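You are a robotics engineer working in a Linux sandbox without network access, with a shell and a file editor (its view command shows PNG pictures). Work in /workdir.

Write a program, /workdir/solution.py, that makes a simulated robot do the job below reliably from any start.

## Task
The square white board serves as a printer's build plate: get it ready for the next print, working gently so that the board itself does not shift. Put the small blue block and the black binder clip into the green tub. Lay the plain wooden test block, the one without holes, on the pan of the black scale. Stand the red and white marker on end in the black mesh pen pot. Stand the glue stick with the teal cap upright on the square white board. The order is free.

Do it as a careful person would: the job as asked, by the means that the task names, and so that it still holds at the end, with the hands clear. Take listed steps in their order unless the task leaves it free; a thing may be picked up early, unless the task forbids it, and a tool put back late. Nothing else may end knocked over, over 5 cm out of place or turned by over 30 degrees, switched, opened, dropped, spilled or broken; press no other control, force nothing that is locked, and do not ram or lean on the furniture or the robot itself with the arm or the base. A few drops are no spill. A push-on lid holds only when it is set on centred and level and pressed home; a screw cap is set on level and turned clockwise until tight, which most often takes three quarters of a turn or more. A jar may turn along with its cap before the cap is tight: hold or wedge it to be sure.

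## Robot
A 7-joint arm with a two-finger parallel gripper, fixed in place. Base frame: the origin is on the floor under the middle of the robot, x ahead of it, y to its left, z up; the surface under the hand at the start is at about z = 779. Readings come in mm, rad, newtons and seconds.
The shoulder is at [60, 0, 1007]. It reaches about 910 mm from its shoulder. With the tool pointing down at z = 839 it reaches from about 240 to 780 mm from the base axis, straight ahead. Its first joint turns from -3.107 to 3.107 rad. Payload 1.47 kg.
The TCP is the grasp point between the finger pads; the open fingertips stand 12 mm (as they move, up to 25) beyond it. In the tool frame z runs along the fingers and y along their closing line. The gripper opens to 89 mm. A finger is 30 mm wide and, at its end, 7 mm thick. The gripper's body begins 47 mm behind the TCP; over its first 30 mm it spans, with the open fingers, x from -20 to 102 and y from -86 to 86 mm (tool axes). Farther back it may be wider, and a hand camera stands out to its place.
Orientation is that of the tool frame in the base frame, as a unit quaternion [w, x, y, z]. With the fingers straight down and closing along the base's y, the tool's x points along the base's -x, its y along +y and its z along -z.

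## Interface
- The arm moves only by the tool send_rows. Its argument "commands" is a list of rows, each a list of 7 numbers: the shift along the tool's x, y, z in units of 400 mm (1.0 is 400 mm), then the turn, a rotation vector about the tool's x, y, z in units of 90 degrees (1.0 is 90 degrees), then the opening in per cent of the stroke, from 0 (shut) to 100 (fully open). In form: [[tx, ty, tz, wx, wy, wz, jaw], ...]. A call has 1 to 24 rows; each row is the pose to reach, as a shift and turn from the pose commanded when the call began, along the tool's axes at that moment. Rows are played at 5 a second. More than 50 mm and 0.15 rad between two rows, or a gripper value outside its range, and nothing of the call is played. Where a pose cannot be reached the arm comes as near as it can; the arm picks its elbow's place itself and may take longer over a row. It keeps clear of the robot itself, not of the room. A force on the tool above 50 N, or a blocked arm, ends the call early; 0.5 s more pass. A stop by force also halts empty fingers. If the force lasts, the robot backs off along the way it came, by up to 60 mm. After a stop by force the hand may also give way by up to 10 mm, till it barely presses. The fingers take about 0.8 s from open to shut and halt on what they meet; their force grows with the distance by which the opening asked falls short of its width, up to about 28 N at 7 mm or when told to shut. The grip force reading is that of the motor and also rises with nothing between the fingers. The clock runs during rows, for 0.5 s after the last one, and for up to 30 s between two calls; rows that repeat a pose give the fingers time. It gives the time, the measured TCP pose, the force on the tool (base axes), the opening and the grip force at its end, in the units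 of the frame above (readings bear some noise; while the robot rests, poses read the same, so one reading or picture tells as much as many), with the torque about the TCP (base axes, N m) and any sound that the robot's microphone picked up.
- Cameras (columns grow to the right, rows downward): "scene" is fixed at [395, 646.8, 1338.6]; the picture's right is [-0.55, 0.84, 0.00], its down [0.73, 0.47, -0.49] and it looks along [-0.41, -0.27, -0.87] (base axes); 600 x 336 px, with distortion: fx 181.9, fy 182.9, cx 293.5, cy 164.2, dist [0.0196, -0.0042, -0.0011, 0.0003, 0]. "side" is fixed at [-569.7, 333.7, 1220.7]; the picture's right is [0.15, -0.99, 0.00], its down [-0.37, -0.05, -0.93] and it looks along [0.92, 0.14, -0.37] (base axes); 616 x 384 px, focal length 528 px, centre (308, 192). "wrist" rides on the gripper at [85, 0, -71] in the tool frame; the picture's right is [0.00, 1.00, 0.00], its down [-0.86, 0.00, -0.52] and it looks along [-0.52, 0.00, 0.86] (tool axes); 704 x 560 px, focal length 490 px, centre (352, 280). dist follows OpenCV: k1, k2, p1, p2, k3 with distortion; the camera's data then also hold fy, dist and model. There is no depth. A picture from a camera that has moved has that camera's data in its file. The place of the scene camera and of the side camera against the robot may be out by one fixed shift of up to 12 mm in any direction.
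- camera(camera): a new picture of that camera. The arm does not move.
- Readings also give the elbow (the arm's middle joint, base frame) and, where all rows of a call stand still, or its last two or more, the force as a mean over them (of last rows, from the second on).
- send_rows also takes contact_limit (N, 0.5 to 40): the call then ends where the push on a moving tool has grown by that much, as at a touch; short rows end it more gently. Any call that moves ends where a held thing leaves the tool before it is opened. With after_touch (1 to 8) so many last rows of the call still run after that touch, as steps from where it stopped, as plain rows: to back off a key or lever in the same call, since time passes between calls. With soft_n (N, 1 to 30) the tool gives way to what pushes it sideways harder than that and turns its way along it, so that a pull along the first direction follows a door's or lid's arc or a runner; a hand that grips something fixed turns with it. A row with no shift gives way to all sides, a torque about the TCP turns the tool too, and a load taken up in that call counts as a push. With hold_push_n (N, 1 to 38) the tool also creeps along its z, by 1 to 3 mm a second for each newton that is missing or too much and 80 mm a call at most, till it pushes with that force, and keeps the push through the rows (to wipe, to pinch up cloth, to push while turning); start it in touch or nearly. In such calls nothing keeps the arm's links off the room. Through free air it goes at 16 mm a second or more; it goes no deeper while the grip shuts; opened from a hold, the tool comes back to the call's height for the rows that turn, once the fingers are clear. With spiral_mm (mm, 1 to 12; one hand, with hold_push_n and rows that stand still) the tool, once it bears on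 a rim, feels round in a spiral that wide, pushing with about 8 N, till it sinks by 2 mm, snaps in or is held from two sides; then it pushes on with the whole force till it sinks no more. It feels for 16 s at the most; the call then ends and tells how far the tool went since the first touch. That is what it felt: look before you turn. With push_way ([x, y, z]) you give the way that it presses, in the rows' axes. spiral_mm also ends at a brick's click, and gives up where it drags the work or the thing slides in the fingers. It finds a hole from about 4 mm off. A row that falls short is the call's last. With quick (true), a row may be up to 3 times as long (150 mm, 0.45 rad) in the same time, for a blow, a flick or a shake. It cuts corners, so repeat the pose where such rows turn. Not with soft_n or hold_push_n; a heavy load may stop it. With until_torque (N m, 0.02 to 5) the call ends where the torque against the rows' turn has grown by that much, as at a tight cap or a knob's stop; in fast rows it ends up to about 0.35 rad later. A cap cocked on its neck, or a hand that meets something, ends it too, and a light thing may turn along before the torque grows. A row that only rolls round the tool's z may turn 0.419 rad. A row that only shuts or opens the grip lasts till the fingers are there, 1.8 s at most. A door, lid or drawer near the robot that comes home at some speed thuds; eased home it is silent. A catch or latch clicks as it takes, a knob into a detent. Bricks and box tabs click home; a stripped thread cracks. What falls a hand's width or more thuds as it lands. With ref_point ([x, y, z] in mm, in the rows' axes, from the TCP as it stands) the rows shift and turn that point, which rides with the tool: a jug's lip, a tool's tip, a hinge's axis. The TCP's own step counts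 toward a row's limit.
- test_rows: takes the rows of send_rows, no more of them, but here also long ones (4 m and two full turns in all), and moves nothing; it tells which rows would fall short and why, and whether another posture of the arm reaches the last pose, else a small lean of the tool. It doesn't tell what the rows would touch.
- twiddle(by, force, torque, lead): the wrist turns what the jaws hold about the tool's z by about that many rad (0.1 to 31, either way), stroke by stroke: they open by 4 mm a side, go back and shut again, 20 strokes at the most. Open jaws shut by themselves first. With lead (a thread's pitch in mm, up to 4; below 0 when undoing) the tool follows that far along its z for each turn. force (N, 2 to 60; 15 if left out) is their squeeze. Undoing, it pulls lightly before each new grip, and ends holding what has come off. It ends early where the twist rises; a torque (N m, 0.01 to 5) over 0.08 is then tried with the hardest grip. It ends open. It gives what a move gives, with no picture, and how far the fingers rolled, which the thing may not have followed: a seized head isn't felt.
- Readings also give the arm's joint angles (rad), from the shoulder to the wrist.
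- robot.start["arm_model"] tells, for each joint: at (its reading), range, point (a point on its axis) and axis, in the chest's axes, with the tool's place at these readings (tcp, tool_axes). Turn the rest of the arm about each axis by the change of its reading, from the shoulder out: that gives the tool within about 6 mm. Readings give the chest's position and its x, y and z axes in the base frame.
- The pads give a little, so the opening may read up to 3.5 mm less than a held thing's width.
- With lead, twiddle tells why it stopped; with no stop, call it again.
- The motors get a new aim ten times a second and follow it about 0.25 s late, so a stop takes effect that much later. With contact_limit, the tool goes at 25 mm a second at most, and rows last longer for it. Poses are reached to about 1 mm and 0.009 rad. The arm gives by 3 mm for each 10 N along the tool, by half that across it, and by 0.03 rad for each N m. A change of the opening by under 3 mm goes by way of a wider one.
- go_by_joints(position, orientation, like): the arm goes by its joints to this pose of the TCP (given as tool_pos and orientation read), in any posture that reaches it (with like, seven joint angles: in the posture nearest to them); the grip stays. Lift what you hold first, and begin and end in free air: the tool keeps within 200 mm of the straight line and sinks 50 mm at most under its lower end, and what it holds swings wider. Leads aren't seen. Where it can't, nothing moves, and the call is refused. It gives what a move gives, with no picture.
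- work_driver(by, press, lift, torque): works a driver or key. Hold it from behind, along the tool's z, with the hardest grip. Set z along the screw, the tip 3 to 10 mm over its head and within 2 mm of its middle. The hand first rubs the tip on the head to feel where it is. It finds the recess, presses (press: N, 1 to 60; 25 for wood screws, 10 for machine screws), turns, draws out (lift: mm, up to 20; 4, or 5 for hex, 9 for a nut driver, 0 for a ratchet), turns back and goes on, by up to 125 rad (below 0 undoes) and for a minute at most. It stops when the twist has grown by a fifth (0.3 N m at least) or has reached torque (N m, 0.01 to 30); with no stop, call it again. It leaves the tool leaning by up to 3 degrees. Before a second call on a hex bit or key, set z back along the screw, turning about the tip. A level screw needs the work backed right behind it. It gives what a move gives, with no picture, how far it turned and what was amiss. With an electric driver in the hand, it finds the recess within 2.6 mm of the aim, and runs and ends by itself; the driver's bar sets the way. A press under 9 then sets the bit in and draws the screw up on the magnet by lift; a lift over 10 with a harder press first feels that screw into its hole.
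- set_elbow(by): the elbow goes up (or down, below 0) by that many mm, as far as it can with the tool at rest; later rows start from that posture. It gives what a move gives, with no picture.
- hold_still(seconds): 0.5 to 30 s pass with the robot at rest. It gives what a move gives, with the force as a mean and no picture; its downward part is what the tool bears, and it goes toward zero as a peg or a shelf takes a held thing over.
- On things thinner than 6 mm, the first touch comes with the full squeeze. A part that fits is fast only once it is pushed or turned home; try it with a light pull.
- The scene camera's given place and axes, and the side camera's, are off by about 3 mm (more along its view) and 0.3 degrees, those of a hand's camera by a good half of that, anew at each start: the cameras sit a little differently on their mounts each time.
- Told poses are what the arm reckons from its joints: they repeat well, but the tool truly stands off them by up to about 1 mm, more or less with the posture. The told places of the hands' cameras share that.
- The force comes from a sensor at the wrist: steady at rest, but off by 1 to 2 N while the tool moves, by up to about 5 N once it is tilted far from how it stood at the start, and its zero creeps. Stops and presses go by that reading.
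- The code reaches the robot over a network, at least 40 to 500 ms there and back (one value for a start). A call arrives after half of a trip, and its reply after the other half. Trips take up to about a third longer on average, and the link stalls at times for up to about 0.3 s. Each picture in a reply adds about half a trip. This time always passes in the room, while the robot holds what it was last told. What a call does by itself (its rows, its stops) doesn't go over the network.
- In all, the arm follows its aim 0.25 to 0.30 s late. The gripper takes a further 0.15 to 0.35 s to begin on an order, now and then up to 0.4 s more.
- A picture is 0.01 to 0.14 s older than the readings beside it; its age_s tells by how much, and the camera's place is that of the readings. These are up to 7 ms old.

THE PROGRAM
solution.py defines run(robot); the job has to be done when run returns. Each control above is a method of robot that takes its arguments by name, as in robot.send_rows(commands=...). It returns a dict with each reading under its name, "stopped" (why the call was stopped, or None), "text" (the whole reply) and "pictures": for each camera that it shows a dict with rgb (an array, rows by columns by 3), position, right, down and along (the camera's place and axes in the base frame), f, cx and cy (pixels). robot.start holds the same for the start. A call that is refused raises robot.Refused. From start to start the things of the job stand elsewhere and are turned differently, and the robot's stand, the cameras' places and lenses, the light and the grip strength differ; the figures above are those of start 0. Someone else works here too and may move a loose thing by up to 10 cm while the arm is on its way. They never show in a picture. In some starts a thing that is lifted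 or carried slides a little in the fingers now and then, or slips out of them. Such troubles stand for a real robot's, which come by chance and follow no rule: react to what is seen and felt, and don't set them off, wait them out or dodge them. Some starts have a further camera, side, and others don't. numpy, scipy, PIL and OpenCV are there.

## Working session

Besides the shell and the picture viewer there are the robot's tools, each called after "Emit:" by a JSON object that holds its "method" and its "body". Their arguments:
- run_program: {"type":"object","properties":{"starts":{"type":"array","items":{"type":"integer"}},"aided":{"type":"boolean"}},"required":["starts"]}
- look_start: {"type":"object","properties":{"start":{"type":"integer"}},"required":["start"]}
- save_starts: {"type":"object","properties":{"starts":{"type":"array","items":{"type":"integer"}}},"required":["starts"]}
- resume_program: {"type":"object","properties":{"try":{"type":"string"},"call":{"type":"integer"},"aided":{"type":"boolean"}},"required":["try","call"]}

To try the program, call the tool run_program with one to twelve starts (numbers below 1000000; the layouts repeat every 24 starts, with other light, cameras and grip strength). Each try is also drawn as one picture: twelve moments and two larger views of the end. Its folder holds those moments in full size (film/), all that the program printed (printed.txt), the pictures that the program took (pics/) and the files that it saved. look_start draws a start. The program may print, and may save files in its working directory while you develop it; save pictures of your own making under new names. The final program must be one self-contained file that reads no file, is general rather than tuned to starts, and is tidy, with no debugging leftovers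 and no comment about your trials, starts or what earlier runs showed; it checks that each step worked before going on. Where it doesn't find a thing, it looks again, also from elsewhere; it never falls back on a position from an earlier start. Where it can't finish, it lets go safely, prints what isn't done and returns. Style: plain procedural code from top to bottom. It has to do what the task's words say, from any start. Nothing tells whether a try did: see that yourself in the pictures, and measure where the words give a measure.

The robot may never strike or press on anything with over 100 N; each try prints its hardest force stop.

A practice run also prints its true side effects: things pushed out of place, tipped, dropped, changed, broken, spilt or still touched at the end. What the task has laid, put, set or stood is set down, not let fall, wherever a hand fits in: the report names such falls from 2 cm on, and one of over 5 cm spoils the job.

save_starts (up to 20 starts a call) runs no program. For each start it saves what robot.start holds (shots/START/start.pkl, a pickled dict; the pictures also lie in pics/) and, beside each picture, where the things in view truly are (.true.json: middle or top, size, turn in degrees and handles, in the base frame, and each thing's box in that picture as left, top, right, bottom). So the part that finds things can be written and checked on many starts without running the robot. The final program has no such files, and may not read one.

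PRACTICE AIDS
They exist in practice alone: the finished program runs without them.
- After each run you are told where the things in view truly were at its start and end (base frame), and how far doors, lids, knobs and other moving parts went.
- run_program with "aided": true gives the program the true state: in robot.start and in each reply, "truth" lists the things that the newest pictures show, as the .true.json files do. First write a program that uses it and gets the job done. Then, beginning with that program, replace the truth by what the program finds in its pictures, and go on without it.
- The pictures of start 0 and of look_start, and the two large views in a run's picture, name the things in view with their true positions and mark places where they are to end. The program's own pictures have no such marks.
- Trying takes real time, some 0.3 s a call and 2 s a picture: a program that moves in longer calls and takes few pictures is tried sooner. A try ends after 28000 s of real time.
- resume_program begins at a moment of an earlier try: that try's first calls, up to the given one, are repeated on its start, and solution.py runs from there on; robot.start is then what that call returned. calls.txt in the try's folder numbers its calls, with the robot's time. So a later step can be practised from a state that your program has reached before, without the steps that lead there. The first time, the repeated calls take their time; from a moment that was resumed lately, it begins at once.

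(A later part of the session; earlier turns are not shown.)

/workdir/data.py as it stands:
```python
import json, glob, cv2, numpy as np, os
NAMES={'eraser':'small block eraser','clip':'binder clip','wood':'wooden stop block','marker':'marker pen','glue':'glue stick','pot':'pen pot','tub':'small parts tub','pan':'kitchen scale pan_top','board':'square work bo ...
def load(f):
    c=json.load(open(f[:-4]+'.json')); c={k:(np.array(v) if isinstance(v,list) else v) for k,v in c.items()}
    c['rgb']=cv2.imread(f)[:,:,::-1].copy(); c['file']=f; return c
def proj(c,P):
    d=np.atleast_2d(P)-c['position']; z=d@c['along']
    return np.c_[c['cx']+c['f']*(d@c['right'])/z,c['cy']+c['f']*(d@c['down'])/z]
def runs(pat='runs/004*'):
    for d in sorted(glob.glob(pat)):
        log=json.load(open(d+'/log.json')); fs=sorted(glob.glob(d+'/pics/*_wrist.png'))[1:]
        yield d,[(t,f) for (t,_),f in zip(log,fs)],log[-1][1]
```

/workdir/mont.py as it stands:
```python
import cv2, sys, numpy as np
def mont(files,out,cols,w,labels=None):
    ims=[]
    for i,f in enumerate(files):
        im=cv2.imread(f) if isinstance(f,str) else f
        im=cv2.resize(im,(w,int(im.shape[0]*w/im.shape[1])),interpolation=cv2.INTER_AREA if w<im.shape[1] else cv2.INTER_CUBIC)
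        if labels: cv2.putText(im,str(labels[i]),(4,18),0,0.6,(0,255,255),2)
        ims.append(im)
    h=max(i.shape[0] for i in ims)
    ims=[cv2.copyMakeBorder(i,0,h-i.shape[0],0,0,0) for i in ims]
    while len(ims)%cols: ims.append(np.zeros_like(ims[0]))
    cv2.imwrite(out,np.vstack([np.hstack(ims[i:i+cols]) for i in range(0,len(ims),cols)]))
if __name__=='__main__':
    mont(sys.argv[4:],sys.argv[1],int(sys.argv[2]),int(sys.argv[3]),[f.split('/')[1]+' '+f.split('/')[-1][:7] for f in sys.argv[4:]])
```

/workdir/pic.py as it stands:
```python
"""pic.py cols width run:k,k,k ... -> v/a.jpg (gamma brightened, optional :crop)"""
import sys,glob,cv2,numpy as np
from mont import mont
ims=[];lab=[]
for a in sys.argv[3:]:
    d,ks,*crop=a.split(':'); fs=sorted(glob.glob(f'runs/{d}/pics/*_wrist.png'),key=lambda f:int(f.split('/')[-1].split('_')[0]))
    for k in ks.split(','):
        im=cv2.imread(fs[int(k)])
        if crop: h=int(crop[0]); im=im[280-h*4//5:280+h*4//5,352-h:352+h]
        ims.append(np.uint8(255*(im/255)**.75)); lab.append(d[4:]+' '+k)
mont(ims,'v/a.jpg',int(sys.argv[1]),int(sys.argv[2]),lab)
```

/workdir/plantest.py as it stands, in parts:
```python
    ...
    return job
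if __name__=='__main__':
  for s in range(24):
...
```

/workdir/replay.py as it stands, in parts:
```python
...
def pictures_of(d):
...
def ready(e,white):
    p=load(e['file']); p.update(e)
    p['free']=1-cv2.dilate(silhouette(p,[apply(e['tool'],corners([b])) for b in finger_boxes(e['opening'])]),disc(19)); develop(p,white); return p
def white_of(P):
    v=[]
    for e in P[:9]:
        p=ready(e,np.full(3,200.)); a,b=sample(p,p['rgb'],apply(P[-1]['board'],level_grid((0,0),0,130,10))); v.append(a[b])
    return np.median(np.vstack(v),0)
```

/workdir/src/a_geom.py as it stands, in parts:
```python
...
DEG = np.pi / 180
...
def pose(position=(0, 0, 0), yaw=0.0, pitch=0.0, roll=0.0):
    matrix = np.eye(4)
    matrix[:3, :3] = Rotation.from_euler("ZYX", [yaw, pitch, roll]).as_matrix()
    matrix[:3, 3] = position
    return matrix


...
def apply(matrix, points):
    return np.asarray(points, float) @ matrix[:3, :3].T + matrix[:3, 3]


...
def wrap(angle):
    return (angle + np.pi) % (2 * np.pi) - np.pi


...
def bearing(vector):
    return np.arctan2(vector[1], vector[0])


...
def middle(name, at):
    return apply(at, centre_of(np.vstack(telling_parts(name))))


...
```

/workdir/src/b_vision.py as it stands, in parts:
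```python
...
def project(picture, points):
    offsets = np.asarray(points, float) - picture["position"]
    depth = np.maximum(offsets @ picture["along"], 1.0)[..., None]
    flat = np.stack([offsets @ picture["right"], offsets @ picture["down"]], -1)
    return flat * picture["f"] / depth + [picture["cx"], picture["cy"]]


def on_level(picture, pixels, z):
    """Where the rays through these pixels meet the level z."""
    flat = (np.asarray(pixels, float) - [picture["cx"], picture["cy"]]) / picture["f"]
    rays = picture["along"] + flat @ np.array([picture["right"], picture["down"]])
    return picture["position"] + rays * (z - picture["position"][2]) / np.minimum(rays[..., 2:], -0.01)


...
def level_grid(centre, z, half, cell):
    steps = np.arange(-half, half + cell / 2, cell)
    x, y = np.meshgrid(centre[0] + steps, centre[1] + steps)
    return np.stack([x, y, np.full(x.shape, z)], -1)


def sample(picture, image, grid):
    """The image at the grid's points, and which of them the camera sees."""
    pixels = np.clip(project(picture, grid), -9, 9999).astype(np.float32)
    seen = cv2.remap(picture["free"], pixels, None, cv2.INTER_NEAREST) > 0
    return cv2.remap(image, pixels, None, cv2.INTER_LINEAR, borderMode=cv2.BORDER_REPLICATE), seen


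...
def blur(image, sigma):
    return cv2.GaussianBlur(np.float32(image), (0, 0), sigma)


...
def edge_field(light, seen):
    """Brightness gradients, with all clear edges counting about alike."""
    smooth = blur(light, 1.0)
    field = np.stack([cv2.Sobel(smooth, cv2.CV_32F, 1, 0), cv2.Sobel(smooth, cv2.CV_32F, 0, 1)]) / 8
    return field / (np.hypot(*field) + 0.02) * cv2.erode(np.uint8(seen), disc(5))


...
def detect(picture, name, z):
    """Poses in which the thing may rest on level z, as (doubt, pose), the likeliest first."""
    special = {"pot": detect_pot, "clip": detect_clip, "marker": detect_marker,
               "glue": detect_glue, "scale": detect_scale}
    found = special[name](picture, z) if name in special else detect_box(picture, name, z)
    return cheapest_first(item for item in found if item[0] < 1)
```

Emit:
{"method": "run_program", "body": {"starts": [13,23,22,3,11,16], "aided": true}}

```text
start 13: the program ran to its end; ended at 615 s after 477 calls; force stops 0; side effects: none; picture: runs/016_start13/film.png
truly, at the start (base frame, mm): small block eraser middle [268.0, 538.0, 789.0], turned -45.0 degrees; small parts tub middle [8.0, 598.0, 787.0], turned 0.0 degrees; binder clip middle [378.0, 395.0, 793.0], turned 64.0 degrees; wooden stop block middle [403.0, 629.0, 793.0], turned -45.0 degrees; kitchen scale pan top [253.0, 805.0, 778.0], turned -45.0 degrees; marker pen middle [504.0, 496.0, 794.0], turned -144.0 degrees; pen pot top [373.0, 211.0, 783.0], turned -51.0 degrees; glue stick middle [468.0, 156.0, 827.0], turned 63.0 degrees; square work board middle [398.0, 538.0, 782.0], turned -44.0 degrees; shavings bin middle [-102.0, 752.0, 859.0], turned -51.0 degrees; electric pencil sharpener middle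 [-84.0, 752.0, 840.0], turned -51.0 degrees; small barrel plug middle [-52.0, 708.0, 781.0], turned 39.0 degrees; steel ruler middle [229.0, 412.0, 780.0], turned -44.0 degrees
truly, at the end (base frame, mm): small block eraser middle [-21.0, 598.0, 768.0], turned -1.0 degrees; small parts tub middle [8.0, 598.0, 787.0], turned 0.0 degrees; binder clip middle [16.0, 592.0, 772.0], turned 180.0 degrees; wooden stop block middle [254.0, 806.0, 786.0], turned -75.0 degrees; kitchen scale pan top [251.0, 806.0, 778.0], turned -45.0 degrees; marker pen middle [373.0, 213.0, 850.0], turned -56.0 degrees; pen pot top [373.0, 211.0, 783.0], turned -51.0 degrees; glue stick middle [449.0, 563.0, 833.0], turned 116.0 degrees; square work board middle [398.0, 538.0, 782.0], turned -44.0 degrees; sticky note middle [390.0, 529.0, 785.0], turned -39.0 degrees; unsharpened pencil middle [614.0, 655.0, 820.0], turned -126.0 degrees; unsharpened pencil middle [591.0, 682.0, 820.0], turned -126.0 degrees; unsharpened pencil middle [567.0, 702.0, 820.0], turned -126.0 degrees; unsharpened pencil middle [545.0, 724.0, 820.0], turned -126.0 degrees; unsharpened pencil middle [519.0, 742.0, 820.0], turned -126.0 degrees; narrow work board middle [582.0, 697.0, 782.0], turned -46.0 degrees
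truly, parts that move: kitchen scale tare button slides from 0 (shut) to 2 (open) mm: -0 at the start, -0 to -0 on the way, -0 at the end

start 23: the program ran to its end; ended at 582 s after 431 calls; force stops 0; side effects: none; picture: runs/016_start23/film.png
truly, at the start (base frame, mm): small block eraser middle [233.0, 573.0, 789.0], turned -45.0 degrees; small parts tub middle [69.0, 642.0, 787.0], turned 61.0 degrees; binder clip middle [467.0, 588.0, 793.0], turned -77.0 degrees; wooden stop block middle [367.0, 665.0, 793.0], turned -45.0 degrees; kitchen scale pan top [217.0, 840.0, 778.0], turned -45.0 degrees; marker pen middle [368.0, 473.0, 794.0], turned 53.0 degrees; pen pot top [385.0, 305.0, 783.0], turned -117.0 degrees; glue stick middle [658.0, 379.0, 827.0], turned -44.0 degrees; square work board middle [362.0, 573.0, 782.0], turned -44.0 degrees; pen pot middle [385.0, 305.0, 828.0], turned -117.0 degrees; thick black cable middle [470.0, 144.0, 753.0]; thin black lead middle [548.0, 50.0, 727.0]; thick cable connector middle [607.0, 291.0, 788.0], turned 72.0 degrees; thin lead connector middle [687.0, 234.0, 784.0], turned 75.0 degrees; plastic film roll middle [744.0, 36.0, 790.0]
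truly, at the end (base frame, mm): small block eraser middle [82.0, 667.0, 768.0], turned -119.0 degrees; small parts tub middle [69.0, 642.0, 787.0], turned 61.0 degrees; binder clip middle [64.0, 637.0, 772.0], turned -120.0 degrees; wooden stop block middle [220.0, 839.0, 786.0], turned -76.0 degrees; kitchen scale pan top [217.0, 840.0, 778.0], turned -45.0 degrees; marker pen middle [385.0, 308.0, 850.0], turned -17.0 degrees; pen pot top [385.0, 305.0, 783.0], turned -117.0 degrees; glue stick middle [405.0, 610.0, 833.0], turned -17.0 degrees; square work board middle [362.0, 573.0, 782.0], turned -44.0 degrees; sticky note middle [355.0, 564.0, 785.0], turned -39.0 degrees; unsharpened pencil middle [578.0, 690.0, 820.0], turned -126.0 degrees; unsharpened pencil middle [556.0, 717.0, 820.0], turned -126.0 degrees; unsharpened pencil middle [532.0, 737.0, 820.0], turned -126.0 degrees; unsharpened pencil middle [509.0, 759.0, 820.0], turned -126.0 degrees; unsharpened pencil middle [484.0, 778.0, 820.0], turned -126.0 degrees; narrow work board middle [547.0, 733.0, 782.0], turned -46.0 degrees
truly, parts that move: kitchen scale tare button slides from 0 (shut) to 2 (open) mm: -0 at the start, -0 to -0 on the way, -0 at the end

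start 22: the program ran to its end; ended at 601 s after 456 calls; force stops 0; side effects: none; picture: runs/016_start22/film.png
truly, at the start (base frame, mm): small block eraser middle [233.0, 573.0, 789.0], turned -45.0 degrees; small parts tub middle [62.0, 672.0, 787.0], turned -53.0 degrees; binder clip middle [475.0, 573.0, 793.0], turned -56.0 degrees; wooden stop block middle [367.0, 665.0, 793.0], turned -45.0 degrees; kitchen scale pan top [217.0, 840.0, 778.0], turned -45.0 degrees; marker pen middle [406.0, 474.0, 794.0], turned 73.0 degrees; pen pot top [479.0, 354.0, 783.0], turned -91.0 degrees; glue stick middle [720.0, 522.0, 827.0], turned 71.0 degrees; square work board middle [362.0, 573.0, 782.0], turned -44.0 degrees; steel ruler middle [194.0, 447.0, 780.0], turned -44.0 degrees; sticky note middle [355.0, 564.0, 785.0], turned -39.0 degrees; pen pot middle [479.0, 354.0, 828.0], turned -91.0 degrees
truly, at the end (base frame, mm): small block eraser middle [45.0, 694.0, 768.0], turned -53.0 degrees; small parts tub middle [62.0, 672.0, 787.0], turned -53.0 degrees; binder clip middle [65.0, 666.0, 772.0], turned -52.0 degrees; wooden stop block middle [220.0, 838.0, 786.0], turned -105.0 degrees; kitchen scale pan top [217.0, 840.0, 778.0], turned -45.0 degrees; marker pen middle [477.0, 352.0, 850.0], turned 78.0 degrees; pen pot top [479.0, 354.0, 783.0], turned -91.0 degrees; glue stick middle [309.0, 599.0, 833.0], turned 95.0 degrees; square work board middle [362.0, 573.0, 782.0], turned -44.0 degrees; sticky note middle [355.0, 564.0, 785.0], turned -39.0 degrees; pen pot middle [479.0, 354.0, 828.0], turned -91.0 degrees; unsharpened pencil middle [532.0, 737.0, 820.0], turned -126.0 degrees; unsharpened pencil middle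 [578.0, 690.0, 820.0], turned -126.0 degrees; unsharpened pencil middle [556.0, 717.0, 820.0], turned -126.0 degrees; unsharpened pencil middle [509.0, 759.0, 820.0], turned -126.0 degrees; steel ruler middle [194.0, 447.0, 780.0], turned -44.0 degrees
truly, parts that move: sharpener rotor turns from 0 (shut) to 360 (open) degrees: -0 at the start, -0 to -0 on the way, -0 at the end; kitchen scale tare button slides from 0 (shut) to 2 (open) mm: -0 at the start, -0 to -0 on the way, -0 at the end

start 3: the program ran to its end; ended at 1900 s after 1141 calls; force stops 0; side effects: ruler was pushed out of place; picture: runs/016_start3/film.png
truly, at the start (base frame, mm): small block eraser middle [198.0, 537.0, 789.0], turned -45.0 degrees; small parts tub middle [-15.0, 603.0, 787.0], turned -178.0 degrees; binder clip middle [423.0, 544.0, 793.0], turned 68.0 degrees; wooden stop block middle [332.0, 629.0, 793.0], turned -45.0 degrees; kitchen scale pan top [182.0, 805.0, 778.0], turned -45.0 degrees; marker pen middle [336.0, 406.0, 794.0], turned -140.0 degrees; pen pot top [506.0, 395.0, 783.0], turned 125.0 degrees; glue stick middle [517.0, 282.0, 827.0], turned 135.0 degrees; square work board middle [327.0, 538.0, 782.0], turned -44.0 degrees; electric pencil sharpener middle [-154.0, 752.0, 840.0], turned -51.0 degrees; small barrel plug middle [-122.0, 708.0, 781.0], turned 39.0 degrees; steel ruler middle [158.0, 412.0, 780.0], turned -44.0 degrees
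truly, at the end (base frame, mm): small block eraser middle [14.0, 605.0, 768.0], turned 2.0 degrees; small parts tub middle [-15.0, 603.0, 787.0], turned -178.0 degrees; binder clip middle [65.0, 515.0, 762.0], turned -45.0 degrees; wooden stop block middle [184.0, 806.0, 786.0], turned -76.0 degrees; kitchen scale pan top [182.0, 805.0, 778.0], turned -45.0 degrees; marker pen middle [499.0, 396.0, 850.0], turned 28.0 degrees; pen pot top [506.0, 395.0, 783.0], turned 125.0 degrees; glue stick middle [350.0, 596.0, 833.0], turned -135.0 degrees; square work board middle [326.0, 548.0, 782.0], turned -48.0 degrees; sticky note middle [318.0, 540.0, 785.0], turned -43.0 degrees; pen pot middle [506.0, 395.0, 828.0], turned 125.0 degrees; unsharpened pencil middle [544.0, 656.0, 820.0], turned -127.0 degrees; unsharpened pencil middle [522.0, 683.0, 820.0], turned -127.0 degrees; unsharpened pencil middle [498.0, 704.0, 820.0], turned -127.0 degrees; unsharpened pencil middle [476.0, 725.0, 820.0], turned -127.0 degrees; unsharpened pencil middle [451.0, 744.0, 820.0], turned -126.0 degrees
truly, parts that move: kitchen scale tare button slides from 0 (shut) to 2 (open) mm: -0 at the start, -0 to -0 on the way, -0 at the end
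Not done: the binder clip is not in the green tub

start 11: the program ran to its end; ended at 545 s after 404 calls; force stops 0; side effects: none; picture: runs/016_start11/film.png
truly, at the start (base frame, mm): small block eraser middle [198.0, 537.0, 789.0], turned -45.0 degrees; small parts tub middle [24.0, 640.0, 787.0], turned -141.0 degrees; binder clip middle [239.0, 586.0, 793.0], turned 0.0 degrees; wooden stop block middle [332.0, 629.0, 793.0], turned -45.0 degrees; kitchen scale pan top [182.0, 805.0, 778.0], turned -45.0 degrees; marker pen middle [366.0, 441.0, 794.0], turned 72.0 degrees; pen pot top [569.0, 395.0, 783.0], turned -32.0 degrees; glue stick middle [655.0, 477.0, 827.0], turned 140.0 degrees; square work board middle [327.0, 538.0, 782.0], turned -44.0 degrees; steel ruler middle [158.0, 412.0, 780.0], turned -44.0 degrees; sticky note middle [319.0, 529.0, 785.0], turned -39.0 degrees
truly, at the end (base frame, mm): small block eraser middle [2.0, 620.0, 768.0], turned -141.0 degrees; small parts tub middle [25.0, 640.0, 787.0], turned -141.0 degrees; binder clip middle [31.0, 642.0, 772.0], turned 39.0 degrees; wooden stop block middle [185.0, 803.0, 786.0], turned -75.0 degrees; kitchen scale pan top [182.0, 805.0, 778.0], turned -45.0 degrees; marker pen middle [564.0, 391.0, 850.0], turned 59.0 degrees; pen pot top [569.0, 396.0, 783.0], turned -32.0 degrees; glue stick middle [326.0, 596.0, 833.0], turned 167.0 degrees; square work board middle [327.0, 538.0, 782.0], turned -44.0 degrees; sticky note middle [319.0, 529.0, 785.0], turned -39.0 degrees; unsharpened pencil middle [543.0, 655.0, 820.0], turned -126.0 degrees; unsharpened pencil middle [521.0, 682.0, 820.0], turned -126.0 degrees; unsharpened pencil middle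 [496.0, 702.0, 820.0], turned -126.0 degrees; unsharpened pencil middle [474.0, 724.0, 820.0], turned -126.0 degrees; unsharpened pencil middle [449.0, 742.0, 820.0], turned -126.0 degrees; pen pot middle [569.0, 396.0, 828.0], turned -32.0 degrees
truly, parts that move: sharpener rotor turns from 0 (shut) to 360 (open) degrees: -0 at the start, -0 to -0 on the way, -0 at the end; kitchen scale tare button slides from 0 (shut) to 2 (open) mm: -0 at the start, -0 to -0 on the way, -0 at the end

start 16: the program ran to its end; ended at 762 s after 556 calls; force stops 0; side effects: none; picture: runs/016_start16/film.png
truly, at the start (base frame, mm): small block eraser middle [570.0, 240.0, 789.0], turned -90.0 degrees; small parts tub middle [532.0, 442.0, 787.0], turned -94.0 degrees; binder clip middle [643.0, 238.0, 793.0], turned -9.0 degrees; wooden stop block middle [730.0, 210.0, 793.0], turned -90.0 degrees; kitchen scale pan top [748.0, 440.0, 778.0], turned -90.0 degrees; marker pen middle [726.0, 47.0, 794.0], turned -149.0 degrees; pen pot top [443.0, -48.0, 783.0], turned -166.0 degrees; glue stick middle [543.0, -171.0, 827.0], turned -130.0 degrees; square work board middle [662.0, 149.0, 782.0], turned -89.0 degrees; pen pot middle [443.0, -48.0, 828.0], turned -166.0 degrees; thick black cable middle [433.0, -231.0, 753.0]; thick cable connector middle [634.0, -224.0, 788.0], turned 27.0 degrees; thin lead connector middle [651.0, -321.0, 784.0], turned 30.0 degrees; thin black lead middle [423.0, -353.0, 727.0]; plastic film roll middle [551.0, -501.0, 790.0]
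truly, at the end (base frame, mm): small block eraser middle [528.0, 413.0, 768.0], turned -94.0 degrees; small parts tub middle [533.0, 442.0, 787.0], turned -94.0 degrees; binder clip middle [643.0, 238.0, 793.0], turned -9.0 degrees; wooden stop block middle [748.0, 439.0, 786.0], turned -120.0 degrees; kitchen scale pan top [748.0, 440.0, 778.0], turned -90.0 degrees; marker pen middle [441.0, -47.0, 850.0], turned 60.0 degrees; pen pot top [443.0, -48.0, 783.0], turned -166.0 degrees; glue stick middle [716.0, 130.0, 833.0], turned -93.0 degrees; square work board middle [662.0, 149.0, 782.0], turned -89.0 degrees; sticky note middle [650.0, 148.0, 785.0], turned -84.0 degrees; unsharpened pencil middle [897.0, 79.0, 820.0], turned -171.0 degrees; unsharpened pencil middle [900.0, 113.0, 820.0], turned -171.0 degrees; unsharpened pencil middle [898.0, 145.0, 820.0], turned -171.0 degrees; unsharpened pencil middle [897.0, 176.0, 820.0], turned -171.0 degrees; unsharpened pencil middle [892.0, 207.0, 820.0], turned -171.0 degrees; narrow work board middle [905.0, 131.0, 782.0], turned -91.0 degrees
truly, parts that move: kitchen scale tare button slides from 0 (shut) to 2 (open) mm: -0 at the start, -0 to -0 on the way, -0 at the end; sharpener rotor turns from 0 (shut) to 360 (open) degrees: -0 at the start, -0 to -0 on the way, -0 at the end; bin handle turns from 0 (shut) to 150 (open) degrees: -0 at the start, -0 to -0 on the way, -0 at the end
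Not done: the binder clip is not in the green tub
```

```bash
cd /workdir && python judge.py runs/016 600; grep -n "clip" runs/016_start16/log.txt | head -20 | cut -c1-150; python pic.py 4 350 016_start16:18,19,20,21:120
```

```text
016_start11 ok 544.3 112 pics ['trim [-1.92  0.54 -1.16] 0.71 0.07'] err 1.1 
    SLIP block | NOT CARRIED block | SLIP wood | NOT CARRIED wood | SLIP glue x2 | NOT CARRIED glue
016_start13 ok 614.4 126 pics ['trim [1.11 0.68 0.66] 0.77 0.06'] err 0.8 
    SLIP block | NOT CARRIED block | SLIP wood | NOT CARRIED wood | found wood [294. 739. 787.] BIGERR [-2.9, 3.6, 16.0] -0 [  0.64   0.29 | SLIP marker | NOT CARRIED marker | SLIP glue | NOT CARRIED glue | SLIP glue | NOT CARRIED glue | found glue [502. 308. 791.] BIGERR [3.1, -2.6, 2.0] -180 [  0.78   0.6 | SLIP glue
016_start16 FAIL ['clip'] 762.0 155 pics ['trim [-0.83  0.79 -0.51] 0.82 0.03'] err 1.7 
    NOT BY ROWS | REFUSED go_by_joints it found no way there; nothing moved | NOT BY ROWS | found clip [985. 112. 816.] BIGERR [357.7, -126.4, 22.4] -82 [  0.68   | NO PLAN clip x2 | GONE block 0.05 | NOT CARRIED marker | SLIP marker | NOT CARRIED marker | found clip [984. 110. 819.] BIGERR [356.5, -130.2, 25.6] -90 [  0.81   | NO PLAN clip x2 | SLIP glue | NOT CARRIED glue | found clip [984. 111. 818.] BIGERR [356.9, -128.1, 24.3] -84 [  0.91   | NO PLAN clip x2 | found clip [983. 111. 820.] BIGERR [355.8, -127.5, 26.4] -84 [  0.85   | NO PLAN clip x2
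016_start22 ok 600.6 125 pics ['trim [-1.07 -1.33 -0.63] 0.83 0.04'] err 0.9 
    SLIP block | NOT CARRIED block | SLIP wood | NOT CARRIED wood | SLIP wood | SLIP marker | NOT CARRIED marker | SLIP glue
016_start23 ok 581.6 118 pics ['trim [-0.57 -3.02 -0.34] 0.85 0.06'] err 2.5 
    SLIP block | NOT CARRIED block | SLIP wood | NOT CARRIED wood | SLIP wood | NOT CARRIED wood | SLIP marker | NOT CARRIED marker
016_start3 FAIL ['clip'] 1899.3 278 pics ['trim [-1.92 -1.13 -1.15] 0.84 0.05'] err 1.3 
    found clip [442. 538. 794.] BIGERR [3.8, -2.8, 0.0] 9 [  0.3    0.71   | SLIP clip | NOT CARRIED clip | found clip [101. 547. 770.] BIGERR [1.4, -2.8, 14.8] -178 [  0.24   0. | BLOCKED clip | found clip [ 99. 549. 773.] BIGERR [-0.9, -1.4, 17.1] -179 [  0.19   0 | BAD WIDTH clip 0.0 | found clip [ 99. 548. 778.] BIGERR [25.7, 16.0, 22.3] -1 [  0.32   0.8 | BAD WIDTH clip 0.0 | found clip [100. 548. 777.] BIGERR [-0.4, -2.1, 21.4] -178 [  0.19   0 | BLOCKED clip | found clip [100. 549. 778.] BIGERR [0.0, -1.8, 22.0] -177 [  0.22   0. | BLOCKED clip | found clip [100. 548. 776.] BIGERR [-0.6, -1
4:      true clip [643, 238, 793, -9, 0]
61:===== clip
108:found clip [985. 112. 816.] BIGERR [357.7, -126.4, 22.4] -82 [  0.68   0.73   0.06 807.36] 8
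109:NO PLAN clip
110:NO PLAN clip
348:===== clip
358:found clip [984. 110. 819.] BIGERR [356.5, -130.2, 25.6] -90 [  0.81   0.81   0.11 810.65] 2
359:NO PLAN clip
360:NO PLAN clip
466:===== clip
476:found clip [984. 111. 818.] BIGERR [356.9, -128.1, 24.3] -84 [  0.91   0.91   0.18 809.32] 4
477:NO PLAN clip
478:NO PLAN clip
479:===== clip
489:found clip [983. 111. 820.] BIGERR [355.8, -127.5, 26.4] -84 [  0.85   0.56   0.43 811.42] 6
490:NO PLAN clip
491:NO PLAN clip
```

View /workdir/v/a.jpg

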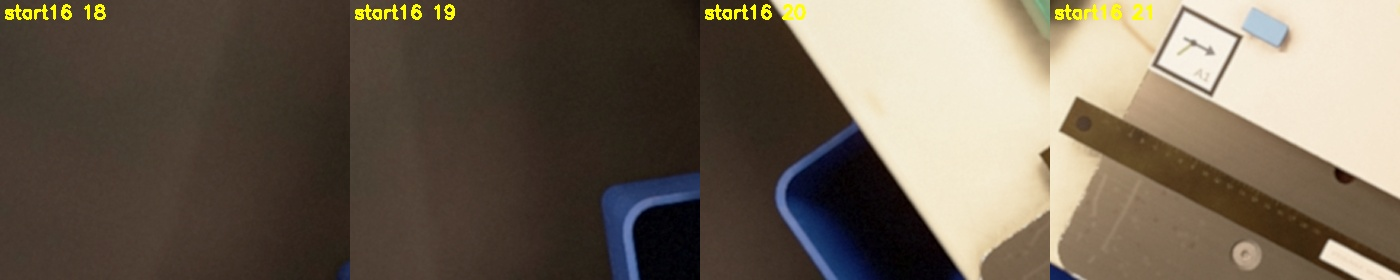

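```bash
cd /workdir && cat > t.py <<'EOF'
from replay import *
from mont import mont
ims=[];lab=[]
P=pictures_of('runs/016_start16'); W=white_of(P); print(W)
t=P[-1]['true']['clip']
for e in P[:60]:
    p=load(e['file']); u=project(p,middle('clip',t))
    if not(20<u[0]<684 and 20<u[1]<540): continue
    p=ready(e,W); im=p['rgb'][...,::-1].copy()
    f=[(round(x,2)) for x,a in detect(p,'clip',785) if np.linalg.norm(middle('clip',a)-middle('clip',t))<25]
    ims.append(cv2.resize(cv2.getRectSubPix(im,(110,110),tuple(u)),(220,220),interpolation=cv2.INTER_CUBIC)); lab.append(f"{e['k']} {f[0] if f else ''}")
mont(ims[:24],'v/a.jpg',6,200,lab[:24])
EOF
python t.py; grep -n "hint" runs/016_start16/log.txt | cut -c1-100
```

```text
[225. 202. 175.]
42:found block [570. 240. 790.] err [0.3, -0.3, 0.0] 2 hint
43:found wood [730. 209. 793.] err [0.3, -0.8, 0.0] -0 hint
44:found marker [727.  45. 794.] err [1.3, -1.9, 0.0] -0 hint
45:found glue [ 542. -172.  856.] err [-1.1, -0.7, 0.0] 0 hint
46:found tub [532. 441. 788.] err [-0.2, -1.1, 0.0] -0 hint
47:found pot [440. -47. 828.] err [-3.3, 0.5, 0.0] 0 hint
49:found scale [726. 444. 769.] err [-4.0, 4.0, 0.0] -179 hint
```

View /workdir/v/a.jpg

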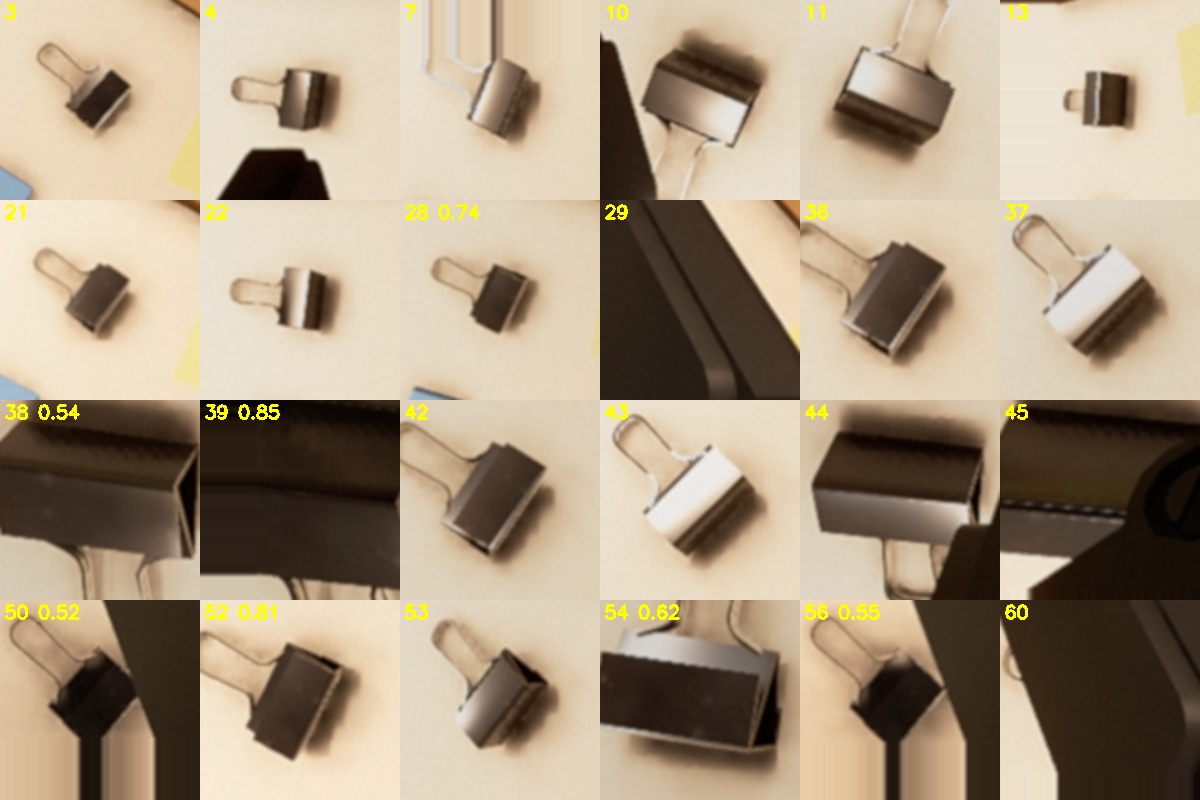

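```bash
cd /workdir && cat > mkset.py <<'EOF'
"""index of all pictures with white, trim and raw truth"""
from replay import *
import pickle,os
S=pickle.load(open('v/set.pkl','rb')) if os.path.exists('v/set.pkl') else {}
for d in sorted(glob.glob('runs/0*')):
    if d in S or d<'runs/006' or not os.path.exists(d+'/calls.json') or d[5:8] in('012','013','014'): continue
    P=pictures_of(d)
    if P[-1]['board'] is None: continue
    W=white_of(P); L=[l for l in open(d+'/log.txt') if l.startswith('trim')]
    trim=np.array([float(x) for x in L[0].split('[')[1].split(']')[0].split()]) if L else None
    C=json.load(open(d+'/calls.json')); cams=[c for c in C if c['call']=='camera']
    for e,c in zip(P,cams):
        j=load(e['file']); j.pop('rgb'); e['cam']=j; e['white']=W; e['trim']=trim; e['raw']=c['truth']; e['run']=d[5:]
    S[d]=P
pickle.dump(S,open('v/set.pkl','wb')); print(len(S),sum(map(len,S.values())))
EOF
cat >> replay.py <<'EOF'
def entries(name,margin=60,dedupe=True):
    import pickle
    out=[]
    for d,P in pickle.load(open('v/set.pkl','rb')).items():
        seen=[]
        for e in P:
            if name not in e['raw']: continue
            c=middle(name,e['true'][name]); u=project(e['cam'],c)
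            if not(margin<u[0]<704-margin and margin<u[1]<560-margin) or e['opening']<80: continue
            key=np.r_[c,e['cam']['position']]
            if dedupe and any(np.abs(key-k).max()<12 for k in seen): continue
            seen.append(key); e['u']=u; out.append(e)
    return out
def prep(e):
    p=ready(e,e['white'])
    if e['trim'] is not None: p['position']=p['position']+e['tool'][:3,:3]@e['trim']
    return p
EOF
python mkset.py && cat > t.py <<'EOF'
from replay import *
import collections
E=entries('clip'); print(len(E),E[0]['raw']['clip'])
c=collections.Counter()
for k in {(e['run'],tuple(np.round(e['raw']['clip']['centre'][:2],-1)),tuple(e['raw']['clip']['foot_top_z']),e['raw']['clip'].get('tilt',0)) for e in E}: c[round(k[2][0]),round(k[2][1]-k[2][0]),round(k[3],-1)]+=1
print(c)
EOF
python t.py; python pic.py 3 420 016_start16:37,43,53
```

```text
52 7627
864 {'name': 'binder clip', 'centre': [462.0, 533.0, 793.0], 'size': [32.0, 53.0, 17.0], 'yaw': -109.0, 'tilt': 0, 'foot_top_z': [785.0, 802.0]}
Counter({(785, 17, 0): 72, (764, 17, 0): 45, (747, 30, 170): 4, (760, 17, 0): 2, (764, 26, 20): 1, (780, 22, 0): 1, (785, 30, 10): 1, (779, 17, 0): 1, (776, 26, 10): 1})
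```

View /workdir/v/a.jpg

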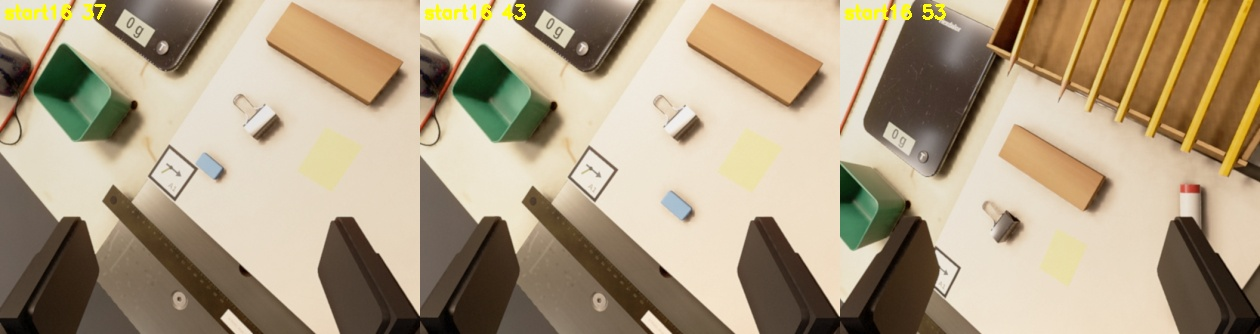

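```bash
cd /workdir && cat > t.py <<'EOF'
from replay import *
from mont import mont
E=[e for e in entries('clip') if e['trim'] is not None and e['raw']['clip']['foot_top_z'][0]==785 and e['raw']['clip']['tilt']==0]
print(len(E))
E=[e for e in E if np.linalg.norm(e['cam']['position']-middle('clip',e['true']['clip']))<345]
print(len(E))
# mean edge energy in horizontal slices and mean light
acc={}
for e in E:
    p=prep(e); t=e['true']['clip']
    for z in (0,2,4,6,9,12,15,17):
        g=apply(t,level_grid((14,0),z,34,.25)); l,s=sample(p,p['light'],g)
        if not s.all(): continue
        gx,gy=cv2.Sobel(l,cv2.CV_32F,1,0)/2,cv2.Sobel(l,cv2.CV_32F,0,1)/2; m=np.hypot(gx,gy)
        acc[z]=acc.get(z,0)+m/(m+.3)
ims=[cv2.cvtColor(np.uint8(255*a/a.max()),cv2.COLOR_GRAY2BGR) for a in acc.values()]
for im in ims:
    for x in range(-20,41,10):
        for y in range(-30,31,10): cv2.circle(im,(int((x+20)*4),int((y+34)*4)),1,(0,0,255),-1)
mont(ims,'v/a.jpg',4,330,[f'{z} {a.max():.0f}' for z,a in acc.items()])
EOF
python t.py
```

```text
359
154
```

View /workdir/v/a.jpg

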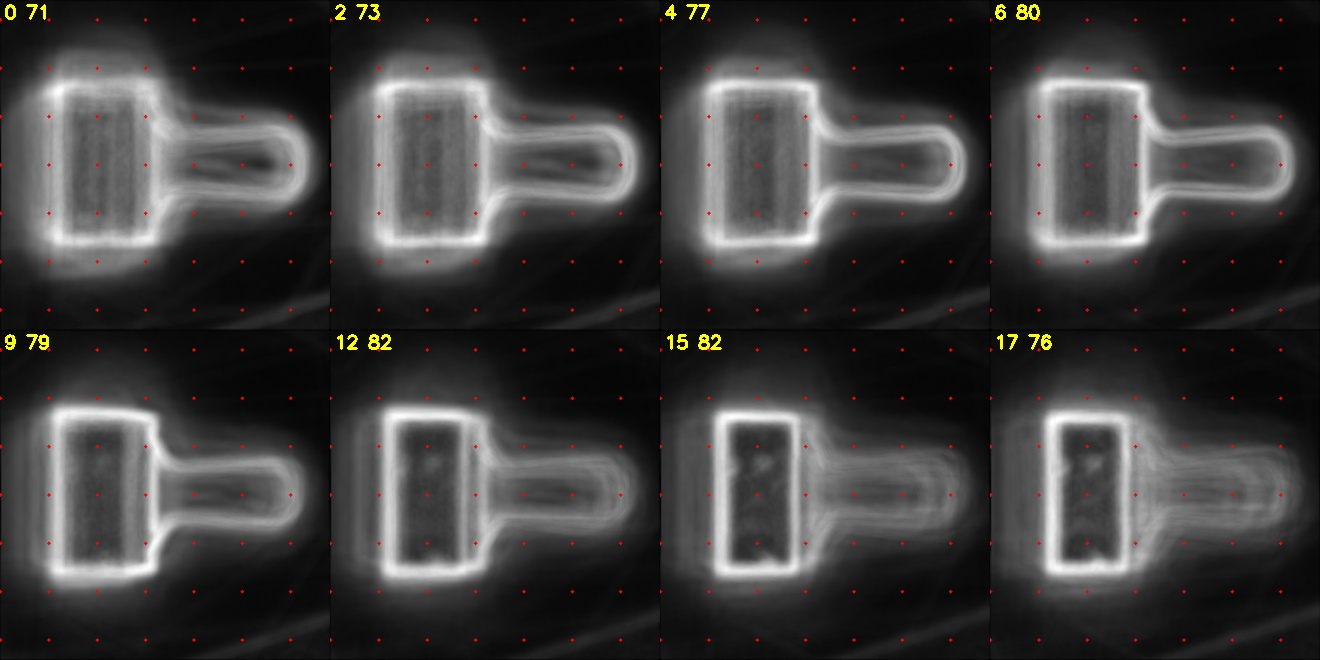

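```bash
cd /workdir && cat > t.py <<'EOF'
from replay import *
from mont import mont
E=[e for e in entries('clip') if e['trim'] is not None and e['raw']['clip']['foot_top_z'][0]==785 and e['raw']['clip']['tilt']==0]
E=[e for e in E if np.linalg.norm(e['cam']['position']-middle('clip',e['true']['clip']))<450]
Z=np.arange(-2,22,.5); V=0;n=0
for e in E:
    p=prep(e); t=e['true']['clip']; v=[]
    for z in Z:
        l,s=sample(p,p['light'],apply(t,level_grid((14,0),z,34,.5)))
        gx,gy=cv2.Sobel(l,cv2.CV_32F,1,0)/4,cv2.Sobel(l,cv2.CV_32F,0,1)/4; m=np.hypot(gx,gy)
        v.append((gx*gx-gy*gy)/(m+.1)**2)
        if not s.all(): break
    else: V=V+np.array(v); n+=1
V/=n; print(n); np.save('v/vol.npy',V)
Y=lambda a,b:slice(int((a+34)*2),int((b+34)*2)+1); X=lambda a,b:slice(int((a+20)*2),int((b+20)*2)+1)
S={'x-z |y|<14':V[:,Y(-14,14)].mean(1),'x-z |y|<3':V[:,Y(-3,3)].mean(1),'x-z at y=16':-(V[:,Y(15.5,16.5)].mean(1)+V[:,Y(-16.5,-15.5)].mean(1))/2,'y-z x18..24':-V[:,:,X(18,24)].mean(2),'y-z x30..37':-V[:,:,X(30,37)].mean(2),'y-z x-6..4':-V[:,:,X(-6,4)].mean(2)}
ims=[]
for k,a in S.items():
    im=cv2.cvtColor(cv2.resize(np.uint8(255*np.clip(a/a.max(),0,1)**2)[::-1],None,fx=5,fy=5),cv2.COLOR_GRAY2BGR)
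    for x in range(-30,51,10):
        for z in (0,10,20): cv2.circle(im,(int((x+(20 if k[0]=='x' else 34))*10+2),int((21.5-z)*10+2)),2,(0,0,255) if x else (0,255,0),-1)
    ims.append(im)
mont(ims,'v/a.jpg',2,685,[f'{k} {a.max():.2f}' for k,a in S.items()])
EOF
python t.py
```

```text
182
```

View /workdir/v/a.jpg

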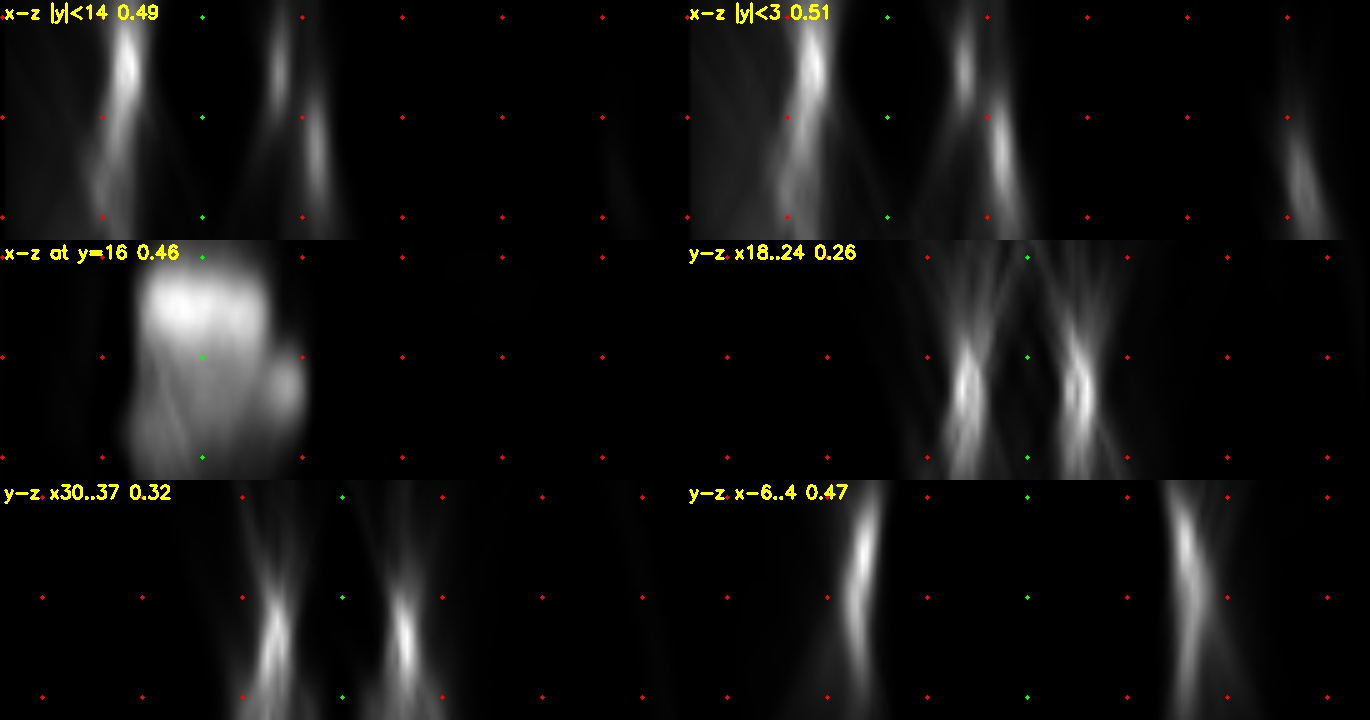

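```bash
cd /workdir && cat > t_clip.py <<'EOF'
from replay import *
import pickle
from multiprocessing import Pool
cv2.setNumThreads(1)
TOP=np.array([(-7.5,-16,15),(7.5,-16,15),(7.5,16,15),(-7.5,16,15),(-7.5,-16,15)])
WIRE=np.array([(11.5,-10,6),(17,-5.3,6),(36,-6.7,6),(41.3,-3,6),(41.3,3,6),(36,6.7,6),(17,5.3,6),(11.5,10,6)])
def maps(picture,grid):
    x,y=edge_field(*sample(picture,picture['light'],grid))
    a,b=blur(x*x-y*y,.7),blur(2*x*y,.7)
    return [np.float32(-np.cos(t*np.pi/6))*a-np.float32(np.sin(t*np.pi/6))*b for t in range(12)]
def stroke(M,poly,m):
    n=M[0].shape[0]; tot=np.zeros((n-2*m,)*2,np.float32); c=0
    for a,b in zip(poly,poly[1:]):
        f=M[int(round(bearing(b-a)/(15*DEG)))%12]; k=max(1,int(np.linalg.norm(b-a)/3.5))
        for x,y,_ in np.int32(np.round(np.linspace(a,b,2*k+1)[1::2])):
            tot+=f[m+y:n-m+y,m+x:n-m+x]; c+=1
    return np.maximum(tot/c,0)
def det(picture,z,cell=1.25):
    c=on_level(picture,(picture['cx'],picture['cy']),z); m=36
    G=[level_grid(c,z+h,.75*(picture['position'][2]-z)+45,cell) for h in (15,6)]
    A,B=[maps(picture,g) for g in G]; out=[]
    for yaw in np.arange(60)*6*DEG:
        s,w=stroke(A,apply(pose(yaw=yaw),TOP)/cell,m),stroke(B,apply(pose(yaw=yaw),WIRE)/cell,m); sc=s*w
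        i=np.unravel_index(sc.argmax(),sc.shape); x,y,_=G[0][m:-m,m:-m][i]
        out.append((np.sqrt(sc[i]),s[i],w[i],x,y,yaw))
    return np.array(sorted(out,reverse=True))
def one(e):
    p=prep(e); t=e['true']['clip']; t0=time.time(); o=det(p,e['raw']['clip']['foot_top_z'][0])
    return o,time.time()-t0,sample(p,p['light'],apply(t,level_grid((14,0),8,28,4)))[1].mean()
if __name__=='__main__':
    E=[e for e in entries('clip') if e['trim'] is not None and e['raw']['clip']['foot_top_z'][0]!=764]
    R=Pool(2).map(one,E); pickle.dump((E,R),open('v/clip.pkl','wb')); print(len(E),np.mean([r[1] for r in R]))
EOF
python t_clip.py; cat > t.py <<'EOF'
from replay import *
import pickle
E,R=pickle.load(open('v/clip.pkl','rb')); rows=[]
for i,(e,(o,_,free)) in enumerate(zip(E,R)):
    t=e['true']['clip']
    if free<1 or e['raw']['clip']['tilt']>3: continue
    d=np.hypot(*(o[:,3:5]-t[:2,3]).T); a=np.abs(wrap(o[:,5]-bearing(t[:,0])))/DEG; ok=(d<6)&(a<15)
    k=ok.argmax(); rows.append((i,e['cam']['position'][2]>1150,o[k,0]*ok[k],o[k,1],o[k,2],o[~ok,0].max(),d[k],a[k]))
r=np.array(rows)
for far in (0,1):
    q=r[r[:,1]==far]; print(far,len(q),'top1',(q[:,2]>q[:,5]).mean()); print(np.percentile(q[:,2:],[0,2,10,50,90,98,100],axis=0).round(2).T)
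print([(int(x[0]),round(x[2],2),round(x[5],2)) for x in r.tolist() if x[2]<=x[5]])
EOF
python t.py
```

```text
489 0.16953822196383175
0 216 top1 0.8796296296296297
[[  0.     0.     0.36   0.52   0.58   0.6    0.63]
 [  0.27   0.29   0.37   0.56   0.66   0.7    0.74]
 [  0.21   0.27   0.34   0.48   0.56   0.59   0.64]
 [  0.32   0.32   0.34   0.37   0.45   0.47   0.55]
 [  0.13   0.36   0.75   1.76   4.14 124.39 279.9 ]
 [  0.     0.     0.     2.     4.    71.1  174.  ]]
1 128 top1 0.765625
[[  0.     0.     0.18   0.48   0.56   0.59   0.6 ]
 [  0.25   0.29   0.38   0.55   0.66   0.7    0.75]
 [  0.17   0.27   0.33   0.43   0.53   0.57   0.6 ]
 [  0.33   0.34   0.37   0.43   0.47   0.48   0.51]
 [  0.2    0.68   1.07   2.42   6.64 381.7  399.48]
 [  0.     0.     0.7    2.     8.2  176.76 180.  ]]
[(10, 0.43, 0.47), (34, 0.0, 0.47), (41, 0.36, 0.43), (47, 0.43, 0.46), (50, 0.37, 0.45), (70, 0.45, 0.45), (71, 0.28, 0.47), (74, 0.32, 0.46), (97, 0.48, 0.49), (102, 0.0, 0.46), (105, 0.38, 0.38), (174, 0.35, 0.42), (208, 0.0, 0.35), (209, 0.0, 0.36), (210, 0.0, 0.4), (211, 0.0, 0.41), (212, 0.0, 0.34), (213, 0.28, 0.37), (214, 0.29, 0.35), (216, 0.0, 0.37), (217, 0.29, 0.33), (218, 0.0, 0.34), (221, 0.0, 0.33), (223, 0.0, 0.41), (224, 0.0, 0.4), (230, 0.31, 0.37), (232, 0.0, 0.46), (236, 0.0, 0.35), (240, 0.0, 0.43), (241, 0.0, 0.37), (242, 0.0, 0.34), (250, 0.0, 0.43), (251, 0.38, 0.42), (277, 0.34, 0.41), (313, 0.26, 0.44), (315, 0.0, 0.45), (317, 0.0, 0.48), (319, 0.43, 0.48), (321, 0.34, 0.34), (326, 0.4, 0.43), (329, 0.0, 0.48), (333, 0.0, 0.43), (334, 0.44, 0.55), (368, 0.36, 0.41), (369, 0.44, 0.46), (372, 0.44, 0.45), (380, 0.38, 0.44), (423, 0.36, 0.41), (425, 0.0, 0.41), (427, 0.0, 0.48), (428, 0.26, 0.48), (429, 0.42, 0.43), (431, 0.38, 0.45), (432, 0.35, 0.36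), (448, 0.35, 0.41), (454, 0.41, 0.47)]
```

```bash
cd /workdir && cp t.py t_clip2.py && python - <<'EOF'
s=open('t_clip.py').read()
i=s.index('def stroke'); j=s.index('def one')
s=s[:i]+'''WIRE=np.array([(11.5,-10,6),(17,-5.3,6),(38,-6.7,6),(41.5,-3,6),(41.5,3,6),(38,6.7,6),(17,5.3,6),(11.5,10,6),(11.5,-10,6)])
def strokes(M,poly,m):
    n=M[0].shape[0]
    for a,b in zip(poly,poly[1:]):
        f=M[int(round(bearing(b-a)/(15*DEG)))%12]; k=int(np.linalg.norm(b-a)/2.2)
        if k<2: continue
        yield np.maximum(sum(f[m+y:n-m+y,m+x:n-m+x] for x,y,_ in np.int32(np.round(np.linspace(a,b,2*k+1)[1::2])))/k,0.02)
def det(picture,z,cell=1.0):
    c=on_level(picture,(picture['cx'],picture['cy']),z); m=44
    G=[level_grid(c,z+h,.75*(picture['position'][2]-z)+45,cell) for h in (15,6)]
    A,B=[maps(picture,g) for g in G]; out=[]
    for yaw in np.arange(72)*5*DEG:
        S=[*strokes(A,apply(pose(yaw=yaw),TOP)/cell,m),*strokes(B,apply(pose(yaw=yaw),WIRE)/cell,m)]; sc=np.prod(S,axis=0)
        i=np.unravel_index(sc.argmax(),sc.shape); x,y,_=G[0][m:-m,m:-m][i]
        l=sample(picture,picture['light'],apply(pose((x,y,z),yaw),level_grid((0,0),8,13,1)))[0]
        out.append((sc[i]**(1/len(S)),np.percentile(l,10),0,x,y,yaw,*[s[i] for s in S]))
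    return np.array(sorted(out,reverse=True))
'''+s[j:]
open('t_clip.py','w').write(s)
EOF
python t_clip.py; python t_clip2.py
```

```text
489 0.8944417050523504
0 216 top1 0.9398148148148148
[[ 0.    0.2   0.3   0.45  0.54  0.57  0.58]
 [ 2.46  2.56  2.72  3.1   3.66  4.    4.31]
 [ 0.    0.    0.    0.    0.    0.    0.  ]
 [ 0.19  0.21  0.22  0.24  0.29  0.34  0.45]
 [ 0.21  0.31  0.63  1.66  3.29  4.92 95.98]
 [ 0.    0.    1.    2.    4.    6.   77.  ]]
1 128 top1 0.875
[[  0.     0.     0.24   0.42   0.52   0.54   0.55]
 [  2.47   2.61   2.84   3.12   3.79   4.2    4.29]
 [  0.     0.     0.     0.     0.     0.     0.  ]
 [  0.19   0.21   0.22   0.26   0.31   0.4    0.47]
 [  0.35   0.39   0.78   1.99   4.01 259.99 359.15]
 [  0.     0.     1.     2.     5.    57.14 177.  ]]
[(34, 0.0, 0.47), (58, 0.24, 0.28), (71, 0.0, 0.46), (208, 0.15, 0.21), (209, 0.2, 0.24), (211, 0.26, 0.26), (212, 0.16, 0.25), (214, 0.24, 0.25), (216, 0.19, 0.24), (218, 0.2, 0.23), (221, 0.0, 0.21), (223, 0.19, 0.23), (224, 0.0, 0.25), (232, 0.0, 0.25), (236, 0.19, 0.23), (240, 0.0, 0.3), (241, 0.0, 0.25), (242, 0.17, 0.24), (250, 0.24, 0.25), (296, 0.34, 0.38), (313, 0.21, 0.37), (315, 0.28, 0.39), (317, 0.0, 0.3), (321, 0.31, 0.34), (329, 0.0, 0.45), (381, 0.25, 0.26), (395, 0.36, 0.37), (427, 0.19, 0.24), (428, 0.25, 0.25)]
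```

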